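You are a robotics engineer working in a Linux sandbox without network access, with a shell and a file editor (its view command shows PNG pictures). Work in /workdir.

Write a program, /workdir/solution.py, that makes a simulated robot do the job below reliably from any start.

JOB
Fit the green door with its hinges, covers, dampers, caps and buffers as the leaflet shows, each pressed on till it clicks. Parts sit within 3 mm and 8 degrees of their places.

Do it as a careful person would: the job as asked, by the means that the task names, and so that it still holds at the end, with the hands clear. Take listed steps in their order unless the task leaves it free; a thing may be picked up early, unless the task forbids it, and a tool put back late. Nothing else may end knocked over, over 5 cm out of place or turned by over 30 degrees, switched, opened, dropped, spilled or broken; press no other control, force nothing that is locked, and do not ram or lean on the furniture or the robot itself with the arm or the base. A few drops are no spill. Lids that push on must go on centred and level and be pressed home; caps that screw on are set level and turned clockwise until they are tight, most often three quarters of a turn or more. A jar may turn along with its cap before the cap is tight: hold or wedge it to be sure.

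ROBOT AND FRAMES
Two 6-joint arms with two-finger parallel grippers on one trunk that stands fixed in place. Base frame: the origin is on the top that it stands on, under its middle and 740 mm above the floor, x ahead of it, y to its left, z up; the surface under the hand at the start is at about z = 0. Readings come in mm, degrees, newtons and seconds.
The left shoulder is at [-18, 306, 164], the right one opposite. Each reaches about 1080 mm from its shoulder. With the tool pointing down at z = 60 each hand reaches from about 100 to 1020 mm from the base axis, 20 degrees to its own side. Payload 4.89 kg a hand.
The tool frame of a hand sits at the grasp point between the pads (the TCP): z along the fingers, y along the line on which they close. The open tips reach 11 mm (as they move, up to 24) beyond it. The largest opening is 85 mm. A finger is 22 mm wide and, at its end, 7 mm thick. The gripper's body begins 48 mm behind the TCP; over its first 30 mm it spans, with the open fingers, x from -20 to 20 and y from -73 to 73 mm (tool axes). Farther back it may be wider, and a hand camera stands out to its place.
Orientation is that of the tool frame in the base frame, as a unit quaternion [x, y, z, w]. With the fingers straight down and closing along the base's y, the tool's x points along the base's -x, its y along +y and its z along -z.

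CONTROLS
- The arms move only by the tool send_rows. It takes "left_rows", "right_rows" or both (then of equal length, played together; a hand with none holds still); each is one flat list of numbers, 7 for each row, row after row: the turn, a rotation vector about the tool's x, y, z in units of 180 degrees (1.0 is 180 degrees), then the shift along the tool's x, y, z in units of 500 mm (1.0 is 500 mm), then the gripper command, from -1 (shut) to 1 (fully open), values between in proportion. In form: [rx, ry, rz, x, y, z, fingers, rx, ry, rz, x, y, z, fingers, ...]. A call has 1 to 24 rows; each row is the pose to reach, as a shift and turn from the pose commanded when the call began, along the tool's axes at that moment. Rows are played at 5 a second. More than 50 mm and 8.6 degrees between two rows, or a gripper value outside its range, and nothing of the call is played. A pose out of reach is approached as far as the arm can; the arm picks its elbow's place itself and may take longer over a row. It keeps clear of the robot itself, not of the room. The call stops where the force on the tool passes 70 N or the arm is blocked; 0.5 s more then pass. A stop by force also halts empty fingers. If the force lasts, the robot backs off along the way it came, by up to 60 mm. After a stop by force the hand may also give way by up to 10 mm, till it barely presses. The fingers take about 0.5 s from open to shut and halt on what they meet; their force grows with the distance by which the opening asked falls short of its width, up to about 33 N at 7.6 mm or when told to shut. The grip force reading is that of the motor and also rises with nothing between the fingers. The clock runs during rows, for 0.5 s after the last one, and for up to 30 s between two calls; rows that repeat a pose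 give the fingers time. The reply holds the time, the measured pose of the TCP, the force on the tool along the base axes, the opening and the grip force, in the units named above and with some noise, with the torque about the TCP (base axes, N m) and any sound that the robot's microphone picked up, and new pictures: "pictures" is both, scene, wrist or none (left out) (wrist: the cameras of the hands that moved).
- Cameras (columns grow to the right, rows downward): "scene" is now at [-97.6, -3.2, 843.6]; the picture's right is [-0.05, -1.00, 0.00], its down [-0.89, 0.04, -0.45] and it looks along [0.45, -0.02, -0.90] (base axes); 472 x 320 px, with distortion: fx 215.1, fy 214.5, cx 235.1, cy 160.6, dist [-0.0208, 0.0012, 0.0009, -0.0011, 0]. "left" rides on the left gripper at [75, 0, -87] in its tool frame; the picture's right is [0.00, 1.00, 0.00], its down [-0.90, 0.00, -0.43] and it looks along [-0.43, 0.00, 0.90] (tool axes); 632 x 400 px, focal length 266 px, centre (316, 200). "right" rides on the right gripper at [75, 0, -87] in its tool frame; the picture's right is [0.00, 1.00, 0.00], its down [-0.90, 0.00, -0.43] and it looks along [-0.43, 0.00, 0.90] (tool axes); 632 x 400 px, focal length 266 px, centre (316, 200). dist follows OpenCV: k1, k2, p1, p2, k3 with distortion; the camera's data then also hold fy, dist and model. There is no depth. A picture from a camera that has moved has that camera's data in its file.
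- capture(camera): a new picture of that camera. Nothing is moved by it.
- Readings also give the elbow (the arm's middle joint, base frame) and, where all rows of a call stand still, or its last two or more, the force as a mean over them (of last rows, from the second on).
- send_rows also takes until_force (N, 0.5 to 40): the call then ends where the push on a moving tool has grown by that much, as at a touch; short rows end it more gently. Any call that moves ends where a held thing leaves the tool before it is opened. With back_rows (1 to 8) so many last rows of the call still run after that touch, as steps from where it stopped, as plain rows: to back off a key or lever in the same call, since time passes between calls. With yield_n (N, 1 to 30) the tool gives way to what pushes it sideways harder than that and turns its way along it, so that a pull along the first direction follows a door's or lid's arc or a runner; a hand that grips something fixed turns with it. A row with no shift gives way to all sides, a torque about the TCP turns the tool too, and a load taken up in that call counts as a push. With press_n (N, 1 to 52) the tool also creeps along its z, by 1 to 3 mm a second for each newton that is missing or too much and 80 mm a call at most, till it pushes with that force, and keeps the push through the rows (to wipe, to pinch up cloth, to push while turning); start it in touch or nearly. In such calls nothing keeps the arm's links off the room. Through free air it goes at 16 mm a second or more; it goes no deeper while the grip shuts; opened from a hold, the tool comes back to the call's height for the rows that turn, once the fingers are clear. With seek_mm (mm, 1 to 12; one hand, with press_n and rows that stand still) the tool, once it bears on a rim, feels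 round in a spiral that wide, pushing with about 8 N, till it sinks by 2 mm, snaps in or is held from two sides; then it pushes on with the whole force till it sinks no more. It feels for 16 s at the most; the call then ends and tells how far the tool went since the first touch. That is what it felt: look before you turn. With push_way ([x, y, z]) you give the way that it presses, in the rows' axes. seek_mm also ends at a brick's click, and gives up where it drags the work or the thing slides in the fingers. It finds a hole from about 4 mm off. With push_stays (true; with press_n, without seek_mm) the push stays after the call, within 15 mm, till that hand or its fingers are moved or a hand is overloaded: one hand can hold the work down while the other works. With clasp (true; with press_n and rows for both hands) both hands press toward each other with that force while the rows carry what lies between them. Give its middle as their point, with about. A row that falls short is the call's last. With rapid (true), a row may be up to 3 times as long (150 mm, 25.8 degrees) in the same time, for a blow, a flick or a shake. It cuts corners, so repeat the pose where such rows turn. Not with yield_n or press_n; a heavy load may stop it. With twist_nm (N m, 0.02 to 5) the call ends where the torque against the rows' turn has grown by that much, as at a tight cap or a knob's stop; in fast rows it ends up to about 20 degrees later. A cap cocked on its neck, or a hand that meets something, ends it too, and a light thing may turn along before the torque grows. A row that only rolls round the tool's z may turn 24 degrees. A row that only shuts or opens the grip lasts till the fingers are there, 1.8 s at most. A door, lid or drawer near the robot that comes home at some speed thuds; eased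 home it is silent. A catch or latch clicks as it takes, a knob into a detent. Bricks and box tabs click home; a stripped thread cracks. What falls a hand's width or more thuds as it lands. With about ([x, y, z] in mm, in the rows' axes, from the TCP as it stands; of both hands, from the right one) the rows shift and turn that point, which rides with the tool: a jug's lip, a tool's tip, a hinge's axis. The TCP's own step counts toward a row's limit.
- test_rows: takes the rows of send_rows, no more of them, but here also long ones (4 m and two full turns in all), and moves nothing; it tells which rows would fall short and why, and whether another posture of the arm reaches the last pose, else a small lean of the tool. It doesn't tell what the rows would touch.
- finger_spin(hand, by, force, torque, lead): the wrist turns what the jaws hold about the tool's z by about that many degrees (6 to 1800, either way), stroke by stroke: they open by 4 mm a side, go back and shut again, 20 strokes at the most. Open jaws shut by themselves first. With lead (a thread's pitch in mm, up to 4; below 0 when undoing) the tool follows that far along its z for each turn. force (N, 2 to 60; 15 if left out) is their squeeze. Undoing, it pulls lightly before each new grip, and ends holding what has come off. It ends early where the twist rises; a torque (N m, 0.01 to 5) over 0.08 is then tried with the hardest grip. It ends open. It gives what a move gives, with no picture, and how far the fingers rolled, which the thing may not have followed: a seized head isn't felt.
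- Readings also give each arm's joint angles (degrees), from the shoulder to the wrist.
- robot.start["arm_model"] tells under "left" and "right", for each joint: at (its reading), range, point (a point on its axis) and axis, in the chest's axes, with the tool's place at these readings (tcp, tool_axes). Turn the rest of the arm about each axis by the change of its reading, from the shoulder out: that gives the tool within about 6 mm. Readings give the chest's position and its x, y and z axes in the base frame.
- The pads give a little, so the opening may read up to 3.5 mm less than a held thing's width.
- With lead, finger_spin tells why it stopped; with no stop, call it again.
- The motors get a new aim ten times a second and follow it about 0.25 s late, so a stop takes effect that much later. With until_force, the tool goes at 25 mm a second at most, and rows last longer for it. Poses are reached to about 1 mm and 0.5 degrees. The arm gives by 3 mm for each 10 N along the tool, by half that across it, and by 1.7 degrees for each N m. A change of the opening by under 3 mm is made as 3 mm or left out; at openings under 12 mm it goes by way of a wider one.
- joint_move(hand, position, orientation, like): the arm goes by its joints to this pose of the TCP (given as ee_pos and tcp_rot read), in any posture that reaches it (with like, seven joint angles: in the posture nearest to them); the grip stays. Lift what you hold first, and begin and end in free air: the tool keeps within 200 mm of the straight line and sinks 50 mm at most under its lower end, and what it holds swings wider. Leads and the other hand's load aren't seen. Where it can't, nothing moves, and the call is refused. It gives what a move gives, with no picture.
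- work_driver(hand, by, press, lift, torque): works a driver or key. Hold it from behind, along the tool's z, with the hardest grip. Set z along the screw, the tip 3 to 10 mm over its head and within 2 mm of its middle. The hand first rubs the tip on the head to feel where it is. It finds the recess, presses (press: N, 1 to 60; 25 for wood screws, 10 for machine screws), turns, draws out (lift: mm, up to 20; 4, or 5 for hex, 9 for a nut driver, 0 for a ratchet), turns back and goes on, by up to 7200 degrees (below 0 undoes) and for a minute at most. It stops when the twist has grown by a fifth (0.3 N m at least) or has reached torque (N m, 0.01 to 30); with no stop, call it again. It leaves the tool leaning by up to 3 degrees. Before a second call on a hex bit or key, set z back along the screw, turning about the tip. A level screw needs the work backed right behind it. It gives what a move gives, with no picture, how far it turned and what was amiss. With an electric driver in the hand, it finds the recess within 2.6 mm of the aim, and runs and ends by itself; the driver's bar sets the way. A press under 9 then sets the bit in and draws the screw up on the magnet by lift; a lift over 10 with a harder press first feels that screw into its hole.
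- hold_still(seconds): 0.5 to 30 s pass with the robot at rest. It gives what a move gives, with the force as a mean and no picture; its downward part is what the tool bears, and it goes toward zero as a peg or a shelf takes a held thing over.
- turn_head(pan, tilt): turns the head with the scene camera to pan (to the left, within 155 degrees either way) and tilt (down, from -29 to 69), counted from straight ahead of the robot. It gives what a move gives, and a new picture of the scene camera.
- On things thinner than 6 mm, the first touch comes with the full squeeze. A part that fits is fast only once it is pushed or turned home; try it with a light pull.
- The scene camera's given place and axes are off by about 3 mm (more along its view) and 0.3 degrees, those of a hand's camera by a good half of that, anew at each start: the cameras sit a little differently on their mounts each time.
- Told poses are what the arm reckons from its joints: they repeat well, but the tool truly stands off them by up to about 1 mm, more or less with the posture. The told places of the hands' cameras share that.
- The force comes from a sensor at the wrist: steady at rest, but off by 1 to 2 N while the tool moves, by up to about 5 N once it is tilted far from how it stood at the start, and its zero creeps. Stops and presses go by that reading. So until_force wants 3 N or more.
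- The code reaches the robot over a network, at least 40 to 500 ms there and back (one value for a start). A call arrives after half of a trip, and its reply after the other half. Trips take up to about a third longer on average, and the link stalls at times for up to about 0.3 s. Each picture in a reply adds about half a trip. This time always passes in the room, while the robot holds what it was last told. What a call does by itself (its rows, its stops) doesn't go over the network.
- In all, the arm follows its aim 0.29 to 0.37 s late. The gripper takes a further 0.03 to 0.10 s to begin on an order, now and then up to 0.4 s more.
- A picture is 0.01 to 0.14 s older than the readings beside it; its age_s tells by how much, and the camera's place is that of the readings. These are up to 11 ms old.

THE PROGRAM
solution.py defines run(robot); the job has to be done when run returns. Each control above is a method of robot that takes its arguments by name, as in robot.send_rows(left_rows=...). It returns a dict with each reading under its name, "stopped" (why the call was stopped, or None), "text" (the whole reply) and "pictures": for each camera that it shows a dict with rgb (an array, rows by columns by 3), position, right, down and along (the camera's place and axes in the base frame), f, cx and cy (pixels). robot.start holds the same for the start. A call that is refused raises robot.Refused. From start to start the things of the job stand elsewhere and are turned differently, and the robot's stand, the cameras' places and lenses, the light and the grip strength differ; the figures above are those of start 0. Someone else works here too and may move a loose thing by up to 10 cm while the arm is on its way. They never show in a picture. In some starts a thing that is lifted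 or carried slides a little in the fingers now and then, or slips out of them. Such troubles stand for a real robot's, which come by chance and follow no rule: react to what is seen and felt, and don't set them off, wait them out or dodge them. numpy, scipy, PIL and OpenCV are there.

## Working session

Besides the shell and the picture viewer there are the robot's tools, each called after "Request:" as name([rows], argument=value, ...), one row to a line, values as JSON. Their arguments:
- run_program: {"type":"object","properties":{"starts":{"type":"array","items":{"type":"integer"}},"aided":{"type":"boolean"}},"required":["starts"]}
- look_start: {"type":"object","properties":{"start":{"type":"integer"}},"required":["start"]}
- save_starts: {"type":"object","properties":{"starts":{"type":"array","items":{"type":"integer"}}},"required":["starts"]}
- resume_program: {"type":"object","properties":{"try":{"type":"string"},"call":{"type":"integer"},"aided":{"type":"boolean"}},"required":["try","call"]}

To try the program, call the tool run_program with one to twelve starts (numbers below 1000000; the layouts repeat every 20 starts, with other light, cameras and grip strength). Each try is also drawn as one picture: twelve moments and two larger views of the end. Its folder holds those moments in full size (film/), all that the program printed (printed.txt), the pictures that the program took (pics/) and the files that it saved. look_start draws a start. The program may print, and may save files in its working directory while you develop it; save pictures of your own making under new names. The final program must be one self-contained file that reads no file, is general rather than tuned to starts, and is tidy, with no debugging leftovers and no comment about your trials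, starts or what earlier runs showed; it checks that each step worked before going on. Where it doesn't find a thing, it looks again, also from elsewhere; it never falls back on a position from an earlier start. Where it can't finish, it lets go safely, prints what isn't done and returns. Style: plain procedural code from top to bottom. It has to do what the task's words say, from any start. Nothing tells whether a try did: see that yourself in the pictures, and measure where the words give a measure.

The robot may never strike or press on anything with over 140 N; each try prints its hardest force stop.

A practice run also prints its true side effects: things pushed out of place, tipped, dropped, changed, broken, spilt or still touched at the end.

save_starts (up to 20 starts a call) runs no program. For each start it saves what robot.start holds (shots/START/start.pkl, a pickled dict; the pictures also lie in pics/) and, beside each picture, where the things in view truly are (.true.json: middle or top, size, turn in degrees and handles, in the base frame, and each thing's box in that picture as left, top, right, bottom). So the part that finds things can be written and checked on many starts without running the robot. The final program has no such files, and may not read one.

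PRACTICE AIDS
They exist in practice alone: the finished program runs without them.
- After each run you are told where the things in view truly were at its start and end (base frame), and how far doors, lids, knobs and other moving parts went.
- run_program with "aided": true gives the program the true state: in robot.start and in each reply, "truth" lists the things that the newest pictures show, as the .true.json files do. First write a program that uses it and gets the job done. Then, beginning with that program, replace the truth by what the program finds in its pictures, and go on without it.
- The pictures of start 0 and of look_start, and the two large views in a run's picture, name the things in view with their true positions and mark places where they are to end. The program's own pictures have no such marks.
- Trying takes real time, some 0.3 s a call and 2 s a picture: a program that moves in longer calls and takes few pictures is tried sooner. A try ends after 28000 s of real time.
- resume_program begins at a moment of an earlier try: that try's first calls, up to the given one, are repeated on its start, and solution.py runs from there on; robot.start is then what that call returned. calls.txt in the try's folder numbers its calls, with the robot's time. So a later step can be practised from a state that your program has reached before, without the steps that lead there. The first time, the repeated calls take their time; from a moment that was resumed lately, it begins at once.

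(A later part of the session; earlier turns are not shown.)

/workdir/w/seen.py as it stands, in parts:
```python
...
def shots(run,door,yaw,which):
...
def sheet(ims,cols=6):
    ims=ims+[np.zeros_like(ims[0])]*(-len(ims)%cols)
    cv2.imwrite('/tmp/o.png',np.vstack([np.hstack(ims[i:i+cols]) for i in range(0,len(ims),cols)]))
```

View /tmp/o.png

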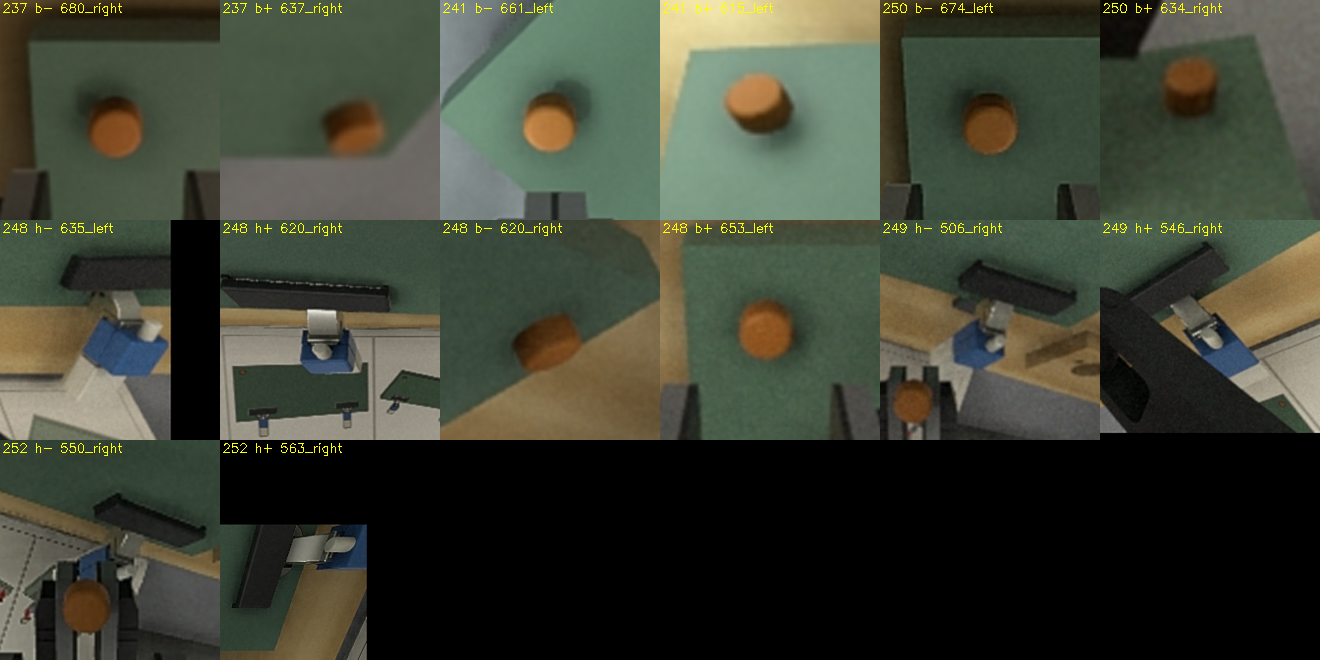

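Request:
run_program(starts=[244,245,253,254,255,256,258,259], aided=false)

```text
start 244: the program ran to its end; ended at 1231 s after 588 calls; force stops 0; side effects: none; picture: runs/034_start244/film.png
truly, at the start (base frame, mm): green cupboard door middle [309.0, 162.0, 22.0], turned -168.0 degrees; cup hinge middle [387.0, 482.0, 22.0], turned 153.0 degrees; cup hinge middle [479.0, -274.0, 26.0], turned 129.0 degrees; cup cover middle [512.0, 358.0, 12.0], turned -48.0 degrees; cup cover middle [246.0, -258.0, 13.0], turned 50.0 degrees; hinge damper middle [301.0, -155.0, 20.0], turned 144.0 degrees; arm cap middle [314.0, 382.0, 15.0], turned -22.0 degrees; arm cap middle [232.0, -139.0, 15.0], turned 103.0 degrees; door buffer middle [524.0, 446.0, 7.0], turned 17.0 degrees; leaflet middle [559.0, -750.0, 133.0], turned -90.0 degrees
truly, at the end (base frame, mm): green cupboard door middle [313.0, 163.0, 22.0], turned -168.0 degrees; cup hinge middle [448.0, 84.0, 34.0], turned -168.0 degrees; cup hinge middle [222.0, 36.0, 34.0], turned -168.0 degrees; cup cover middle [439.0, 124.0, 34.0], turned -168.0 degrees; cup cover middle [214.0, 76.0, 34.0], turned -168.0 degrees; hinge damper middle [447.0, 88.0, 51.0], turned -168.0 degrees; hinge damper middle [222.0, 39.0, 51.0], turned -168.0 degrees; arm cap middle [229.0, 3.0, 45.0], turned 12.0 degrees; arm cap middle [455.0, 51.0, 45.0], turned -168.0 degrees; door buffer middle [143.0, 201.0, 35.0], turned 154.0 degrees; hinge parts board middle [368.0, 93.0, 13.0], turned -90.0 degrees; leaflet middle [625.0, 90.0, 133.0], turned -90.0 degrees
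Setback: the hinge is not seen to lie on its seat.
Setback: the fingers did not shut rightly on the buffer.
Setback: the fingers were stopped on the way to the buffer.
All parts are fitted.

start 245: the program ran to its end; ended at 1031 s after 594 calls; force stops 0; side effects: none; picture: runs/034_start245/film.png
truly, at the start (base frame, mm): green cupboard door middle [293.0, 101.0, 25.0], turned 97.0 degrees; cup hinge middle [453.0, 348.0, 32.0], turned -90.0 degrees; cup hinge middle [453.0, -168.0, 32.0], turned -90.0 degrees; cup cover middle [280.0, 472.0, 13.0], turned 159.0 degrees; cup cover middle [501.0, -310.0, 11.0], turned 148.0 degrees; hinge damper middle [495.0, 418.0, 20.0], turned -99.0 degrees; hinge damper middle [364.0, -218.0, 20.0], turned 66.0 degrees; arm cap middle [359.0, 447.0, 15.0], turned -175.0 degrees; arm cap middle [344.0, -285.0, 15.0], turned -132.0 degrees; door buffer middle [471.0, 491.0, 16.0], turned -9.0 degrees; leaflet middle [559.0, -750.0, 133.0], turned -90.0 degrees; pad plate middle [395.0, -625.0, 5.0], turned -90.0 degrees
truly, at the end (base frame, mm): green cupboard door middle [294.0, 102.0, 25.0], turned 97.0 degrees; cup hinge middle [204.0, -25.0, 39.0], turned 97.0 degrees; cup hinge middle [175.0, 203.0, 34.0], turned 97.0 degrees; cup cover middle [215.0, 208.0, 34.0], turned 97.0 degrees; cup cover middle [244.0, -20.0, 39.0], turned -83.0 degrees; hinge damper middle [178.0, 203.0, 51.0], turned 97.0 degrees; hinge damper middle [207.0, -25.0, 56.0], turned 97.0 degrees; arm cap middle [141.0, 199.0, 45.0], turned -83.0 degrees; arm cap middle [170.0, -29.0, 50.0], turned -83.0 degrees; door buffer middle [386.0, -46.0, 41.0], turned 2.0 degrees; door buffer middle [346.0, 268.0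, 34.0], turned 41.0 degrees; hinge parts board middle [367.0, 91.0, 13.0], turned -90.0 degrees; leaflet middle [625.0, 90.0, 133.0], turned -90.0 degrees; cracked rubber mount middle [293.0, -555.0, 28.0], turned -90.0 degrees
Setback: the hinge has not clicked.
Setback: the cap or the door has shifted.
Setback: the buffer does not sit at its place.
All parts are fitted.

start 253: the program ran to its end; ended at 899 s after 507 calls; force stops 0; side effects: none; picture: runs/034_start253/film.png
truly, at the start (base frame, mm): green cupboard door middle [297.0, 36.0, 25.0], turned 123.0 degrees; cup hinge middle [252.0, 402.0, 24.0], turned -116.0 degrees; cup hinge middle [240.0, -303.0, 22.0], turned 148.0 degrees; cup cover middle [264.0, 349.0, 13.0], turned 71.0 degrees; cup cover middle [267.0, -342.0, 12.0], turned -88.0 degrees; hinge damper middle [311.0, 275.0, 20.0], turned 29.0 degrees; hinge damper middle [533.0, -297.0, 13.0], turned 108.0 degrees; arm cap middle [514.0, 386.0, 15.0], turned 85.0 degrees; arm cap middle [353.0, -358.0, 15.0], turned 151.0 degrees; door buffer middle [325.0, -313.0, 16.0], turned 145.0 degrees; hinge parts board middle [365.0, 40.0, 13.0], turned -90.0 degrees; leaflet middle [559.0, -800.0, 133.0], turned -90.0 degrees; pad plate middle [395.0, -675.0, 5.0], turned -90.0 degrees; leaflet middle [625.0, 40.0, 133.0], turned -90.0 degrees; cracked rubber mount middle [248.0, -605.0, 28.0], turned -90.0 degrees; new rubber mount middle [248.0, -645.0, 28.0], turned -90.0 degrees
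truly, at the end (base frame, mm): green cupboard door middle [299.0, 37.0, 25.0], turned 122.0 degrees; cup hinge middle [149.0, 78.0, 41.0], turned 123.0 degrees; cup hinge middle [272.0, -117.0, 41.0], turned 122.0 degrees; cup cover middle [183.0, 100.0, 39.0], turned -57.0 degrees; cup cover middle [306.0, -95.0, 39.0], turned -57.0 degrees; hinge damper middle [152.0, 80.0, 58.0], turned 123.0 degrees; hinge damper middle [275.0, -114.0, 58.0], turned 122.0 degrees; arm cap middle [121.0, 59.0, 53.0], turned 123.0 degrees; arm cap middle [243.0, -134.0, 53.0], turned -58.0 degrees; door buffer middle [445.0, -58.0, 34.0], turned 137.0 degrees; cracked rubber mount middle [293.0, -605.0, 28.0], turned -90.0 degrees; cracked rubber mount middle [248.0, -605.0, 28.0], turned -90.0 degrees; new rubber mount middle [293.0, -645.0, 28.0], turned -90.0 degrees; cracked rubber mount middle [203.0, -605.0, 28.0], turned -90.0 degrees; new rubber mount middle [248.0, -645.0, 28.0], turned -90.0 degrees; spares block middle [225.0, -625.0, 8.0], turned -90.0 degrees
Setback: the cap has slipped from the fingers.
All parts are fitted.

start 254: the program ran to its end; ended at 2465 s after 994 calls; force stops 0; side effects: none; picture: runs/034_start254/film.png
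truly, at the start (base frame, mm): green cupboard door middle [357.0, 119.0, 25.0], turned 93.0 degrees; cup hinge middle [451.0, 350.0, 32.0], turned -90.0 degrees; cup hinge middle [528.0, -254.0, 19.0], turned -106.0 degrees; cup cover middle [254.0, 389.0, 13.0], turned -147.0 degrees; cup cover middle [288.0, -255.0, 13.0], turned 69.0 degrees; hinge damper middle [330.0, 436.0, 20.0], turned 150.0 degrees; hinge damper middle [274.0, -152.0, 20.0], turned 104.0 degrees; arm cap middle [280.0, 446.0, 15.0], turned 76.0 degrees; arm cap middle [348.0, -305.0, 15.0], turned -13.0 degrees; door buffer middle [374.0, -147.0, 16.0], turned -1.0 degrees; leaflet middle [625.0, 90.0, 133.0], turned -90.0 degrees; hinge parts board middle [364.0, 92.0, 13.0], turned -90.0 degrees; leaflet middle [559.0, -750.0, 133.0], turned -90.0 degrees; pad plate middle [395.0, -625.0, 5.0], turned -90.0 degrees; spares block middle [225.0, -575.0, 8.0], turned -90.0 degrees; new rubber mount middle [203.0, -595.0, 28.0], turned -90.0 degrees
truly, at the end (base frame, mm): green cupboard door middle [361.0, 121.0, 25.0], turned 94.0 degrees; cup hinge middle [264.0, -1.0, 41.0], turned 94.0 degrees; cup hinge middle [398.0, 79.0, 47.0], turned 160.0 degrees; cup cover middle [289.0, -255.0, 13.0], turned 69.0 degrees; hinge damper middle [274.0, -152.0, 20.0], turned 104.0 degrees; arm cap middle [348.0, -305.0, 15.0], turned -13.0 degrees; door buffer middle [375.0, -147.0, 16.0], turned -1.0 degrees; leaflet middle [625.0, 90.0, 133.0], turned -90.0 degrees; hinge parts board middle [364.0, 92.0, 13.0], turned -90.0 degrees; cracked rubber mount middle [293.0, -555.0, 28.0], turned -90.0 degrees
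Setback: the hinge is not seen to lie on its seat.
Setback: no finger can get at the hinge.
Setback: no finger can get at the hinge.
Not fitted: hinge, cover, cover, damper, damper, cap, cap, buffer, buffer.

start 255: the simulator could not run this start; take another

start 256: the program ran to its end; ended at 1658 s after 788 calls; force stops 0; side effects: none; picture: runs/034_start256/film.png
truly, at the start (base frame, mm): green cupboard door middle [326.0, 183.0, 22.0], turned 7.0 degrees; cup hinge middle [531.0, 479.0, 17.0], turned -21.0 degrees; cup hinge middle [255.0, -253.0, 22.0], turned -73.0 degrees; cup cover middle [295.0, -158.0, 13.0], turned 172.0 degrees; hinge damper middle [494.0, -199.0, 20.0], turned -58.0 degrees; arm cap middle [365.0, 501.0, 10.0], turned 151.0 degrees; arm cap middle [213.0, -97.0, 10.0], turned -23.0 degrees; door buffer middle [505.0, 3.0, 16.0], turned 28.0 degrees; pad plate middle [395.0, -625.0, 5.0], turned -90.0 degrees; leaflet middle [559.0, -750.0, 133.0], turned -90.0 degrees
truly, at the end (base frame, mm): green cupboard door middle [331.0, 185.0, 22.0], turned 6.0 degrees; cup hinge middle [205.0, 276.0, 43.0], turned 7.0 degrees; cup hinge middle [433.0, 301.0, 43.0], turned 6.0 degrees; cup cover middle [209.0, 235.0, 39.0], turned 8.0 degrees; cup cover middle [438.0, 261.0, 39.0], turned -174.0 degrees; hinge damper middle [205.0, 271.0, 60.0], turned 7.0 degrees; hinge damper middle [434.0, 297.0, 60.0], turned 7.0 degrees; arm cap middle [430.0, 334.0, 57.0], turned -174.0 degrees; arm cap middle [201.0, 308.0, 57.0], turned -173.0 degrees; door buffer middle [496.0, 130.0, 29.0], turned 107.0 degrees; door buffer middle [182.0, 94.0, 29.0], turned -5.0 degrees; hinge parts board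 middle [369.0, 92.0, 13.0], turned -90.0 degrees
Setback: a cap is not where it was thought to be.
Setback: a cap is not where it was thought to be.
Setback: a cap is not where it was thought to be.
Setback: a cap is not where it was thought to be.
Setback: a buffer is not where it was thought to be.
Setback: the fingers were stopped on the way to the buffer.
All parts are fitted.

start 258: the program ran to its end; ended at 1178 s after 541 calls; force stops 0; side effects: none; picture: runs/034_start258/film.png
truly, at the start (base frame, mm): green cupboard door middle [296.0, 106.0, 25.0], turned -41.0 degrees; cup hinge middle [459.0, 370.0, 26.0], turned 111.0 degrees; cup hinge middle [201.0, -192.0, 19.0], turned 73.0 degrees; cup cover middle [270.0, 360.0, 13.0], turned -90.0 degrees; cup cover middle [292.0, -316.0, 11.0], turned -18.0 degrees; hinge damper middle [256.0, 426.0, 20.0], turned -115.0 degrees; hinge damper middle [333.0, -178.0, 20.0], turned -111.0 degrees; arm cap middle [514.0, 449.0, 10.0], turned 5.0 degrees; arm cap middle [509.0, -152.0, 15.0], turned 43.0 degrees; leaflet middle [625.0, 90.0, 133.0], turned -90.0 degrees; hinge parts board middle [365.0, 90.0, 13.0], turned -90.0 degrees; leaflet middle [559.0, -750.0, 133.0], turned -90.0 degrees
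truly, at the end (base frame, mm): green cupboard door middle [299.0, 105.0, 25.0], turned -41.0 degrees; cup hinge middle [280.0, 260.0, 41.0], turned -40.0 degrees; cup hinge middle [455.0, 110.0, 41.0], turned -41.0 degrees; cup cover middle [253.0, 229.0, 39.0], turned -40.0 degrees; cup cover middle [428.0, 79.0, 39.0], turned -41.0 degrees; hinge damper middle [277.0, 257.0, 58.0], turned -40.0 degrees; hinge damper middle [452.0, 107.0, 58.0], turned -40.0 degrees; arm cap middle [477.0, 136.0, 53.0], turned 140.0 degrees; arm cap middle [301.0, 286.0, 53.0], turned 140.0 degrees; door buffer middle [132.0, 153.0, 34.0], turned 90.0 degrees; door buffer middle [372.0, -53.0, 34.0], turned 29.0 degrees; hinge parts board middle [368.0, 89.0, 13.0], turned -90.0 degrees; leaflet middle [625.0, 90.0, 133.0], turned -90.0 degrees
Setback: the fingers were stopped on the way to the buffer.
All parts are fitted.

start 259: the program ran to its end; ended at 951 s after 522 calls; force stops 0; side effects: none; picture: runs/034_start259/film.png
truly, at the start (base frame, mm): green cupboard door middle [332.0, 80.0, 25.0], turned 87.0 degrees; cup hinge middle [501.0, 432.0, 15.0], turned 60.0 degrees; cup hinge middle [516.0, -201.0, 17.0], turned -59.0 degrees; cup cover middle [323.0, -183.0, 13.0], turned 152.0 degrees; hinge damper middle [253.0, -256.0, 20.0], turned 102.0 degrees; arm cap middle [317.0, 392.0, 15.0], turned 27.0 degrees; arm cap middle [332.0, -274.0, 15.0], turned 158.0 degrees; door buffer middle [340.0, -234.0, 16.0], turned 103.0 degrees; cracked rubber mount middle [293.0, -555.0, 28.0], turned -90.0 degrees; new rubber mount middle [293.0, -595.0, 28.0], turned -90.0 degrees; pad plate middle [395.0, -625.0, 5.0], turned -90.0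 degrees; leaflet middle [559.0, -750.0, 133.0], turned -90.0 degrees; spares block middle [225.0, -575.0, 8.0], turned -90.0 degrees
truly, at the end (base frame, mm): green cupboard door middle [333.0, 80.0, 25.0], turned 85.0 degrees; cup hinge middle [219.0, -26.0, 41.0], turned 85.0 degrees; cup cover middle [279.0, 200.0, 39.0], turned 85.0 degrees; cup cover middle [260.0, -30.0, 39.0], turned 85.0 degrees; hinge damper middle [223.0, -27.0, 58.0], turned 85.0 degrees; arm cap middle [186.0, -23.0, 53.0], turned 85.0 degrees; door buffer middle [393.0, -84.0, 34.0], turned 120.0 degrees; hinge parts board middle [348.0, 105.0, 13.0], turned -91.0 degrees; leaflet middle [625.0, 90.0, 133.0], turned -90.0 degrees; cracked rubber mount middle [293.0, -555.0, 28.0], turned -90.0 degrees
Setback: the buffer has not clicked.
All parts are fitted.
```

```bash
cd /workdir && grep capture runs/034_start254/calls.txt | awk '$2<520 {printf "%s:%s ", $1,$2}'; echo; ls runs/034_start254/pics/*.png | sed 's/.*\///; s/.png//' | head -70 | tr '\n' ' '; python3 - <<'E'
import cv2,numpy as np,glob,os
N=[os.path.basename(f)[:-4] for f in sorted(glob.glob('/workdir/runs/034_start254/pics/*.png'),key=lambda f:int(os.path.basename(f).split('_')[0]))][23:47]
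ims=[]
for n in N:
    im=cv2.resize(cv2.imread(f'/workdir/runs/034_start254/pics/{n}.png'),(379,240),interpolation=cv2.INTER_AREA)
    cv2.putText(im,n,(2,14),0,0.5,(0,255,255),1); ims.append(im)
cv2.imwrite('/tmp/o.png',np.vstack([np.hstack(ims[i:i+4]) for i in range(0,24,4)]))
E
```

```text
2:2.5 4:5.9 6:8.7 8:11.7 10:14.8 12:17.2 14:22.2 16:25.5 18:28.6 20:31.1 22:34.8 24:37.7 26:43.8 28:48.4 30:52.7 32:56.4 34:59.3 37:67.3 40:76.9 42:81.0 44:104.0 46:108.6 48:116.3 59:140.3 61:143.2 63:145.6 73:178.8 75:180.9 77:185.0 79:187.5 81:191.4 83:194.1 85:198.0 88:207.7 90:211.5 92:215.1 102:233.2 112:256.8 114:259.2 123:275.9 137:299.4 139:303.6 141:307.4 144:319.8 155:341.8 164:358.5 166:362.1 168:373.0 178:392.5 188:412.7 190:416.4 192:432.0 202:449.6 211:465.9 213:469.7 215:488.4 225:507.0 
000_left 000_right 000_scene 002_left 005_left 007_left 010_left 012_left 015_left 018_right 020_right 023_right 025_right 028_right 030_right 033_right 035_right 038_right 041_right 043_left 047_left 051_left 054_left 057_left 059_left 062_left 076_left 078_left 081_left 093_left 095_left 098_left 1003_right 100_left 1012_right 1014_right 1016_right 1026_right 102_left 1036_left 1038_left 1040_left 104_left 1052_left 107_left 110_right 113_right 115_right 126_right 138_right 140_right 150_right 166_right 168_right 170_right 174_right 186_right 196_right 198_right 200_right 211_right 222_left 224_left 227_left 237_left 247_left 249_left 252_left 262_left 272_left 
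```

View /tmp/o.png

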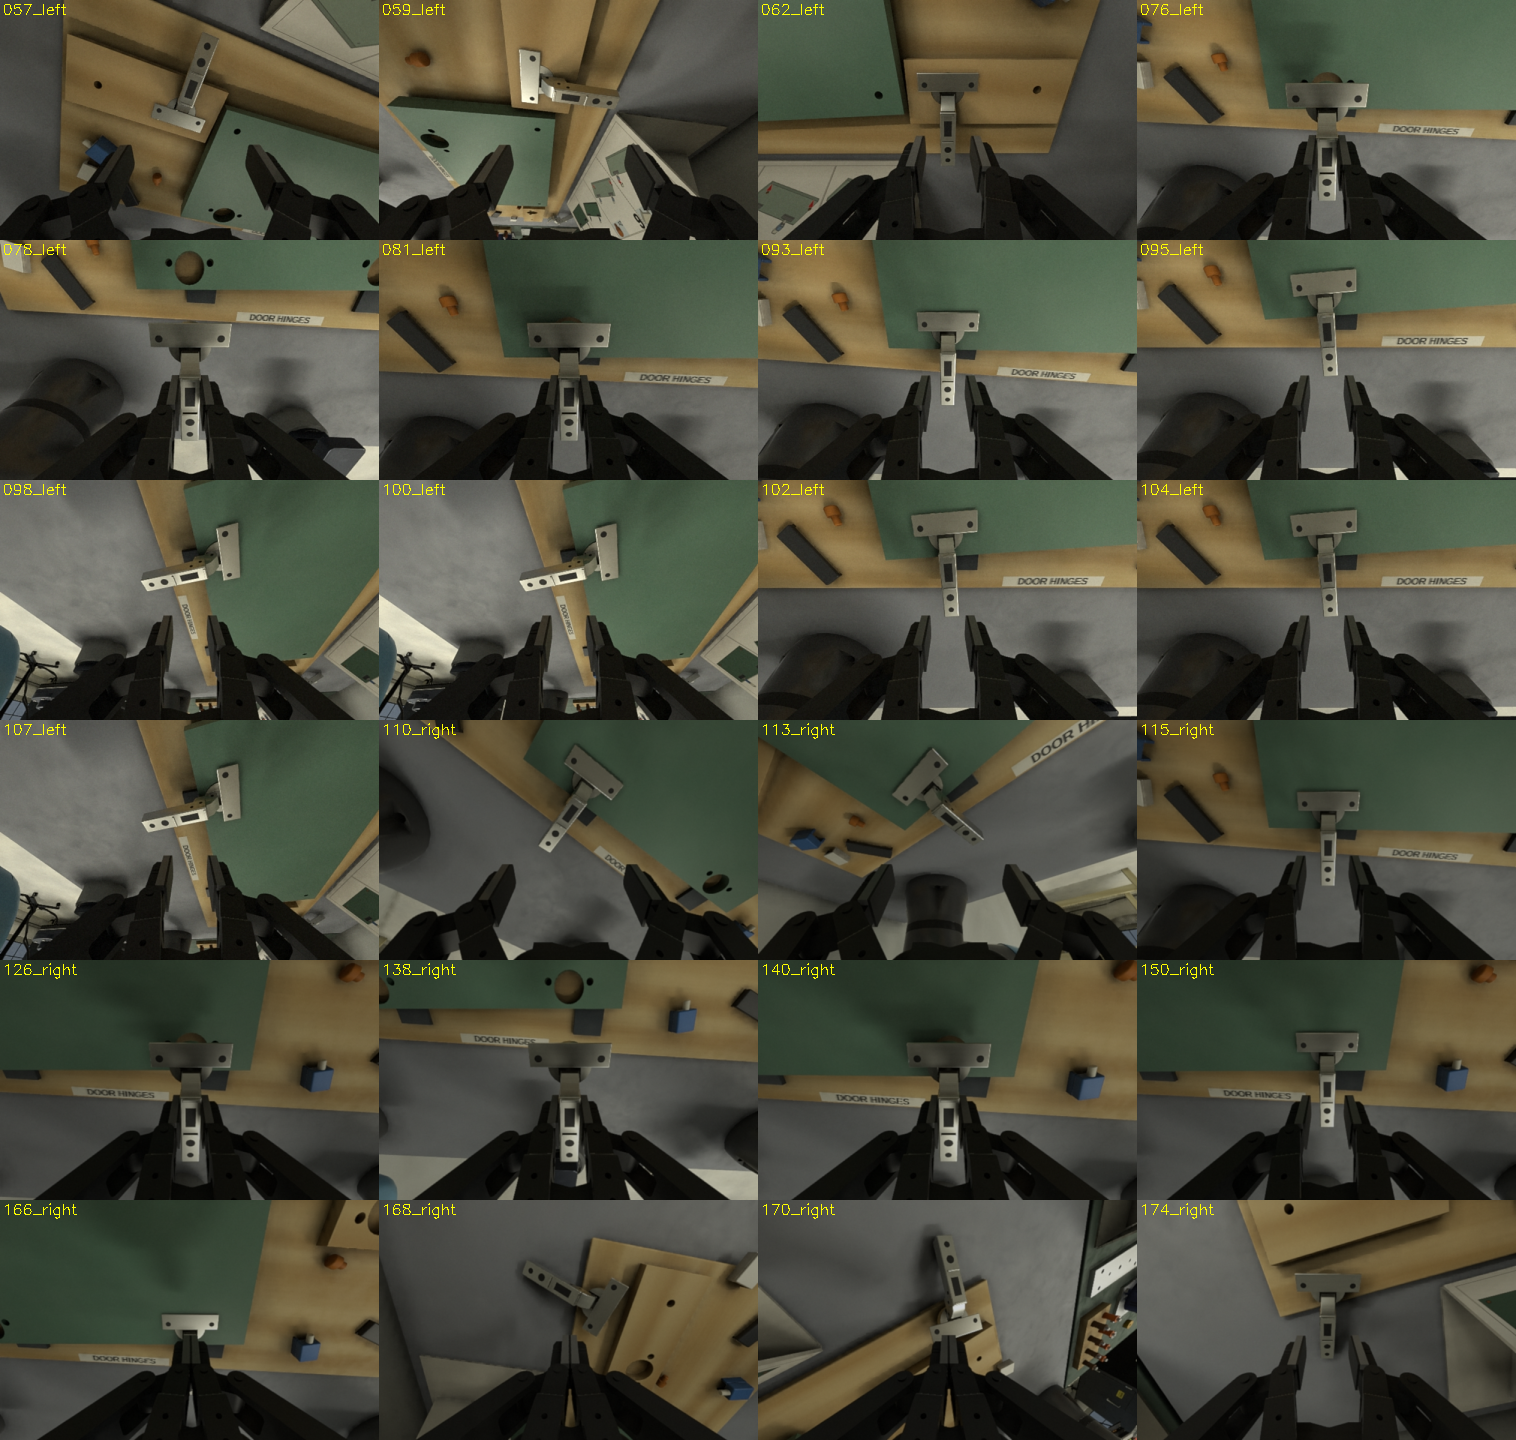

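```bash
cd /workdir; cmp solution.py w/solution_033.py && echo same; cat w/seen.py; ls -d */034* 2>/dev/null | head -20; ls
```

```text
same
# seen.py RUN x y z yaw : latest pictures that show each hinge group and buffer seat of the door
import sys,glob,json,math,cv2,numpy as np
def shots(run,door,yaw,which):
    a=math.radians(yaw); R=np.array([[math.cos(a),-math.sin(a),0],[math.sin(a),math.cos(a),0],[0,0,1]])
    spots={'h-':((-115,100,20),70),'h+':((115,100,20),70),'b-':((-158,-73,9),30),'b+':((158,-73,9),30)}
    out=[]
    files=sorted(glob.glob(f'/workdir/runs/{run}/pics/*.json'),key=lambda f:-int(f.split('/')[-1].split('_')[0]))
    for w in which:
        p,r=spots[w]; P=np.array(door)+R@np.array(p,float); n=0
        for f in files:
            if 'true' in f or 'scene' in f: continue
            c=json.load(open(f)); d=P-np.array(c['position']); z=d@np.array(c['along'])
            if z<60 or z>420: continue
            u=c['cx']+c['f']*(d@np.array(c['right']))/z; v=c['cy']+c['f']*(d@np.array(c['down']))/z
            if not(25<u<607 and 20<v<380) or (v>215 and abs(u-316)<60+(v-215)*1.2): continue
            im=cv2.imread(f[:-5]+'.png'); s=110/(c['f']*r/z)
            o=cv2.warpAffine(im,np.array([[s,0,110-u*s],[0,s,110-v*s]]),(220,220),flags=cv2.INTER_CUBIC)
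            cv2.putText(o,f"{run[-3:]} {w} {f.split('/')[-1][:-5]}",(2,12),0,0.42,(0,255,255),1); out.append(o); break
        else: out.append(np.zeros((220,220,3),np.uint8))
    return out
def sheet(ims,cols=6):
    ims=ims+[np.zeros_like(ims[0])]*(-len(ims)%cols)
    cv2.imwrite('/tmp/o.png',np.vstack([np.hstack(ims[i:i+cols]) for i in range(0,len(ims),cols)]))
runs/034_start244
runs/034_start245
runs/034_start253
runs/034_start254
runs/034_start256
runs/034_start258
runs/034_start259
build.sh
pics
resume.sh
runs
shots
solution.py
src
start0
w
```

```bash
cd /workdir; cat > /tmp/c.py <<'E'
exec(open('/workdir/w/seen.py').read())
W=['h-','h+','b-','b+']
sheet(shots('034_start244',(313,163,22),-168,W)+shots('034_start253',(299,37,25),122,W)+shots('034_start259',(333,80,25),85,W),cols=4)
E
python3 /tmp/c.py; ls runs/034_start244 runs/034_start254; cat w/check.py; for s in 244 245 253 254 256 258 259; do echo == $s; tail -n 12 runs/034_start$s/printed.txt; done
```

```text
runs/034_start244:
calls.txt
film
film.png
pics
printed.txt
solution.py

runs/034_start254:
calls.txt
film
film.png
pics
printed.txt
solution.py
import sys,re,math
import numpy as np
# usage: check.py file ; lines "N: <truly at the end text>"
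WANT={'cup hinge':(115,105),'cup cover':(115,64),'hinge damper':(115,101),'arm cap':(115,138),'door buffer':(158,-73)}
for line in open(sys.argv[1]):
    n,text=line.split(':',1)
    th=[(a.strip(),np.array(eval(b)),float(c)) for a,b,c in re.findall(r'([a-z ]+) middle (\[[^\]]*\]), turned (-?[\d.]+)',text)]
    d=[t for t in th if 'cupboard' in t[0]][0]; P=[t for t in th if t[0] in WANT]
    best=None
    for da in np.arange(-.5,.51,.1):
        a=math.radians(d[2]+da); R=np.array([[math.cos(a),math.sin(a)],[-math.sin(a),math.cos(a)]])
        e=[]
        for k,p,t in P:
            x,y=R@(p-d[1])[:2]; e.append(math.hypot(abs(x)-WANT[k][0],y-WANT[k][1]))
        if best is None or max(e)<max(best): best=e
    turns=[abs((t-d[2]+90)%180-90) for k,p,t in P if k!='door buffer']
    print(n,len(P),'parts listed; worst offset %.1f mm, worst turn %.0f deg'%(max(best),max(turns)))
== 244
Setback: the hinge is not seen to lie on its seat.
Setback: the fingers did not shut rightly on the buffer.
Setback: the fingers were stopped on the way to the buffer.
All parts are fitted.
== 245
Setback: the hinge has not clicked.
Setback: the cap or the door has shifted.
Setback: the buffer does not sit at its place.
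All parts are fitted.
== 253
Setback: the cap has slipped from the fingers.
All parts are fitted.
== 254
Setback: the hinge is not seen to lie on its seat.
Setback: no finger can get at the hinge.
Setback: no finger can get at the hinge.
Not fitted: hinge, cover, cover, damper, damper, cap, cap, buffer, buffer.
== 256
Setback: a cap is not where it was thought to be.
Setback: a cap is not where it was thought to be.
Setback: a cap is not where it was thought to be.
Setback: a cap is not where it was thought to be.
Setback: a buffer is not where it was thought to be.
Setback: the fingers were stopped on the way to the buffer.
All parts are fitted.
== 258
Setback: the fingers were stopped on the way to the buffer.
All parts are fitted.
== 259
Setback: the buffer has not clicked.
All parts are fitted.
```

View /tmp/o.png

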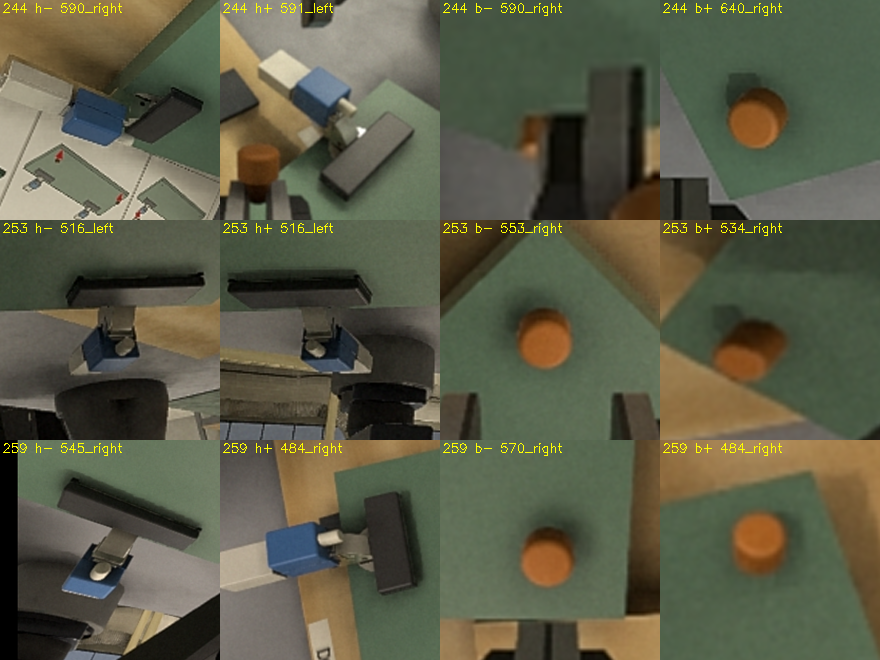

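```bash
cd /workdir; cat > /tmp/c2.py <<'E'
import glob,json,math,cv2,numpy as np
run='034_start244';door=np.array((313,163,22.));a=math.radians(-168)
R=np.array([[math.cos(a),-math.sin(a),0],[math.sin(a),math.cos(a),0],[0,0,1]])
P=door+R@np.array((-158,-73,9.));out=[]
for f in sorted(glob.glob(f'runs/{run}/pics/*.json'),key=lambda f:-int(f.split('/')[-1].split('_')[0])):
    if 'true' in f: continue
    c=json.load(open(f)); d=P-np.array(c['position']); z=d@np.array(c['along'])
    if z<60: continue
    u=c['cx']+c['f']*(d@np.array(c['right']))/z; v=c['cy']+c['f']*(d@np.array(c['down']))/z
    im=cv2.imread(f[:-5]+'.png')
    if not(5<u<im.shape[1]-5 and 5<v<im.shape[0]-5): continue
    s=110/(c['f']*45/z)
    o=cv2.warpAffine(im,np.array([[s,0,110-u*s],[0,s,110-v*s]]),(220,220),flags=cv2.INTER_CUBIC)
    cv2.putText(o,f.split('/')[-1][:-5],(2,12),0,0.42,(0,255,255),1); out.append(o)
    if len(out)==12: break
cv2.imwrite('/tmp/o2.png',np.vstack([np.hstack(out[i:i+4]) for i in range(0,12,4)]))
E
python3 /tmp/c2.py; cat w/replay.py; ls src; wc -l src/*; grep -n "no finger can get at" -r src
```

```text
exec(open('/workdir/w/dev.py').read())
def pic(run,name,op=0):
    c=json.load(open(f'/workdir/runs/{run}/pics/{name}.json')); c['rgb']=cv2.imread(f'/workdir/runs/{run}/pics/{name}.png')[...,::-1].copy()
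    hand=name.split('_')[1]
    told=shift(*c['position']); u,_,v=np.linalg.svd(np.array([c['right'],c['down'],c['along']]).T); told[:3,:3]=u@v
    for h,T in ((hand,told@inv(W.camera[hand])),(OTHER[hand],link_frames(OTHER[hand],np.array([100,-25,120,95,90,0.]))[-1])):
        W.reading[h+'_ee_pos']=T[:3,3]; W.reading[h+'_tcp_rot']=Rotation.from_matrix(T[:3,:3]).as_quat(); W.reading[h+'_opening']=op
        q=solve_arm(h,T,False); W.reading[h+'_joint angles']=np.insert(q,2,0)
    v=make_view(hand,c); v.name=name; return v
def names(run,a,b):
    return [os.path.basename(f)[:-4] for f in sorted(glob.glob(f'/workdir/runs/{run}/pics/*.png')) if a<=int(os.path.basename(f)[:3])<=b]
def stock(run,s):
    v0=load_start(s%20); W.board,W.door=rough_board(v0),rough_door(v0)
    for h in HANDS: W.gains[h]=white_balance(cv2.imread(f'/workdir/runs/{run}/pics/000_{h}.png')[...,::-1])
    N=[n for n in names(run,1,999)]
    views=[pic(run,n,85) for n in N[:12]]
    find_board(views); print('door',find_door(views)); W.resting={hand:resting_balls(hand) for hand in HANDS}
    balance_colours(views); near=iter(N[12:20])
    globals()['look_at']=lambda *a,**k: pic(run,next(near),85)
    print('cal',calibrate(views)); find_parts(views)
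    return views
a_geom.py
b_models.py
c_arm.py
d_see.py
d_tparts.py
e_look.py
f_plan.py
g_act.py
z_run.py
   154 src/a_geom.py
   185 src/b_models.py
   344 src/c_arm.py
   255 src/d_see.py
   239 src/d_tparts.py
   383 src/e_look.py
   497 src/f_plan.py
   258 src/g_act.py
   216 src/z_run.py
  2531 total
src/g_act.py:244:        raise Setback(f"no finger can get at the {part.kind}")
```

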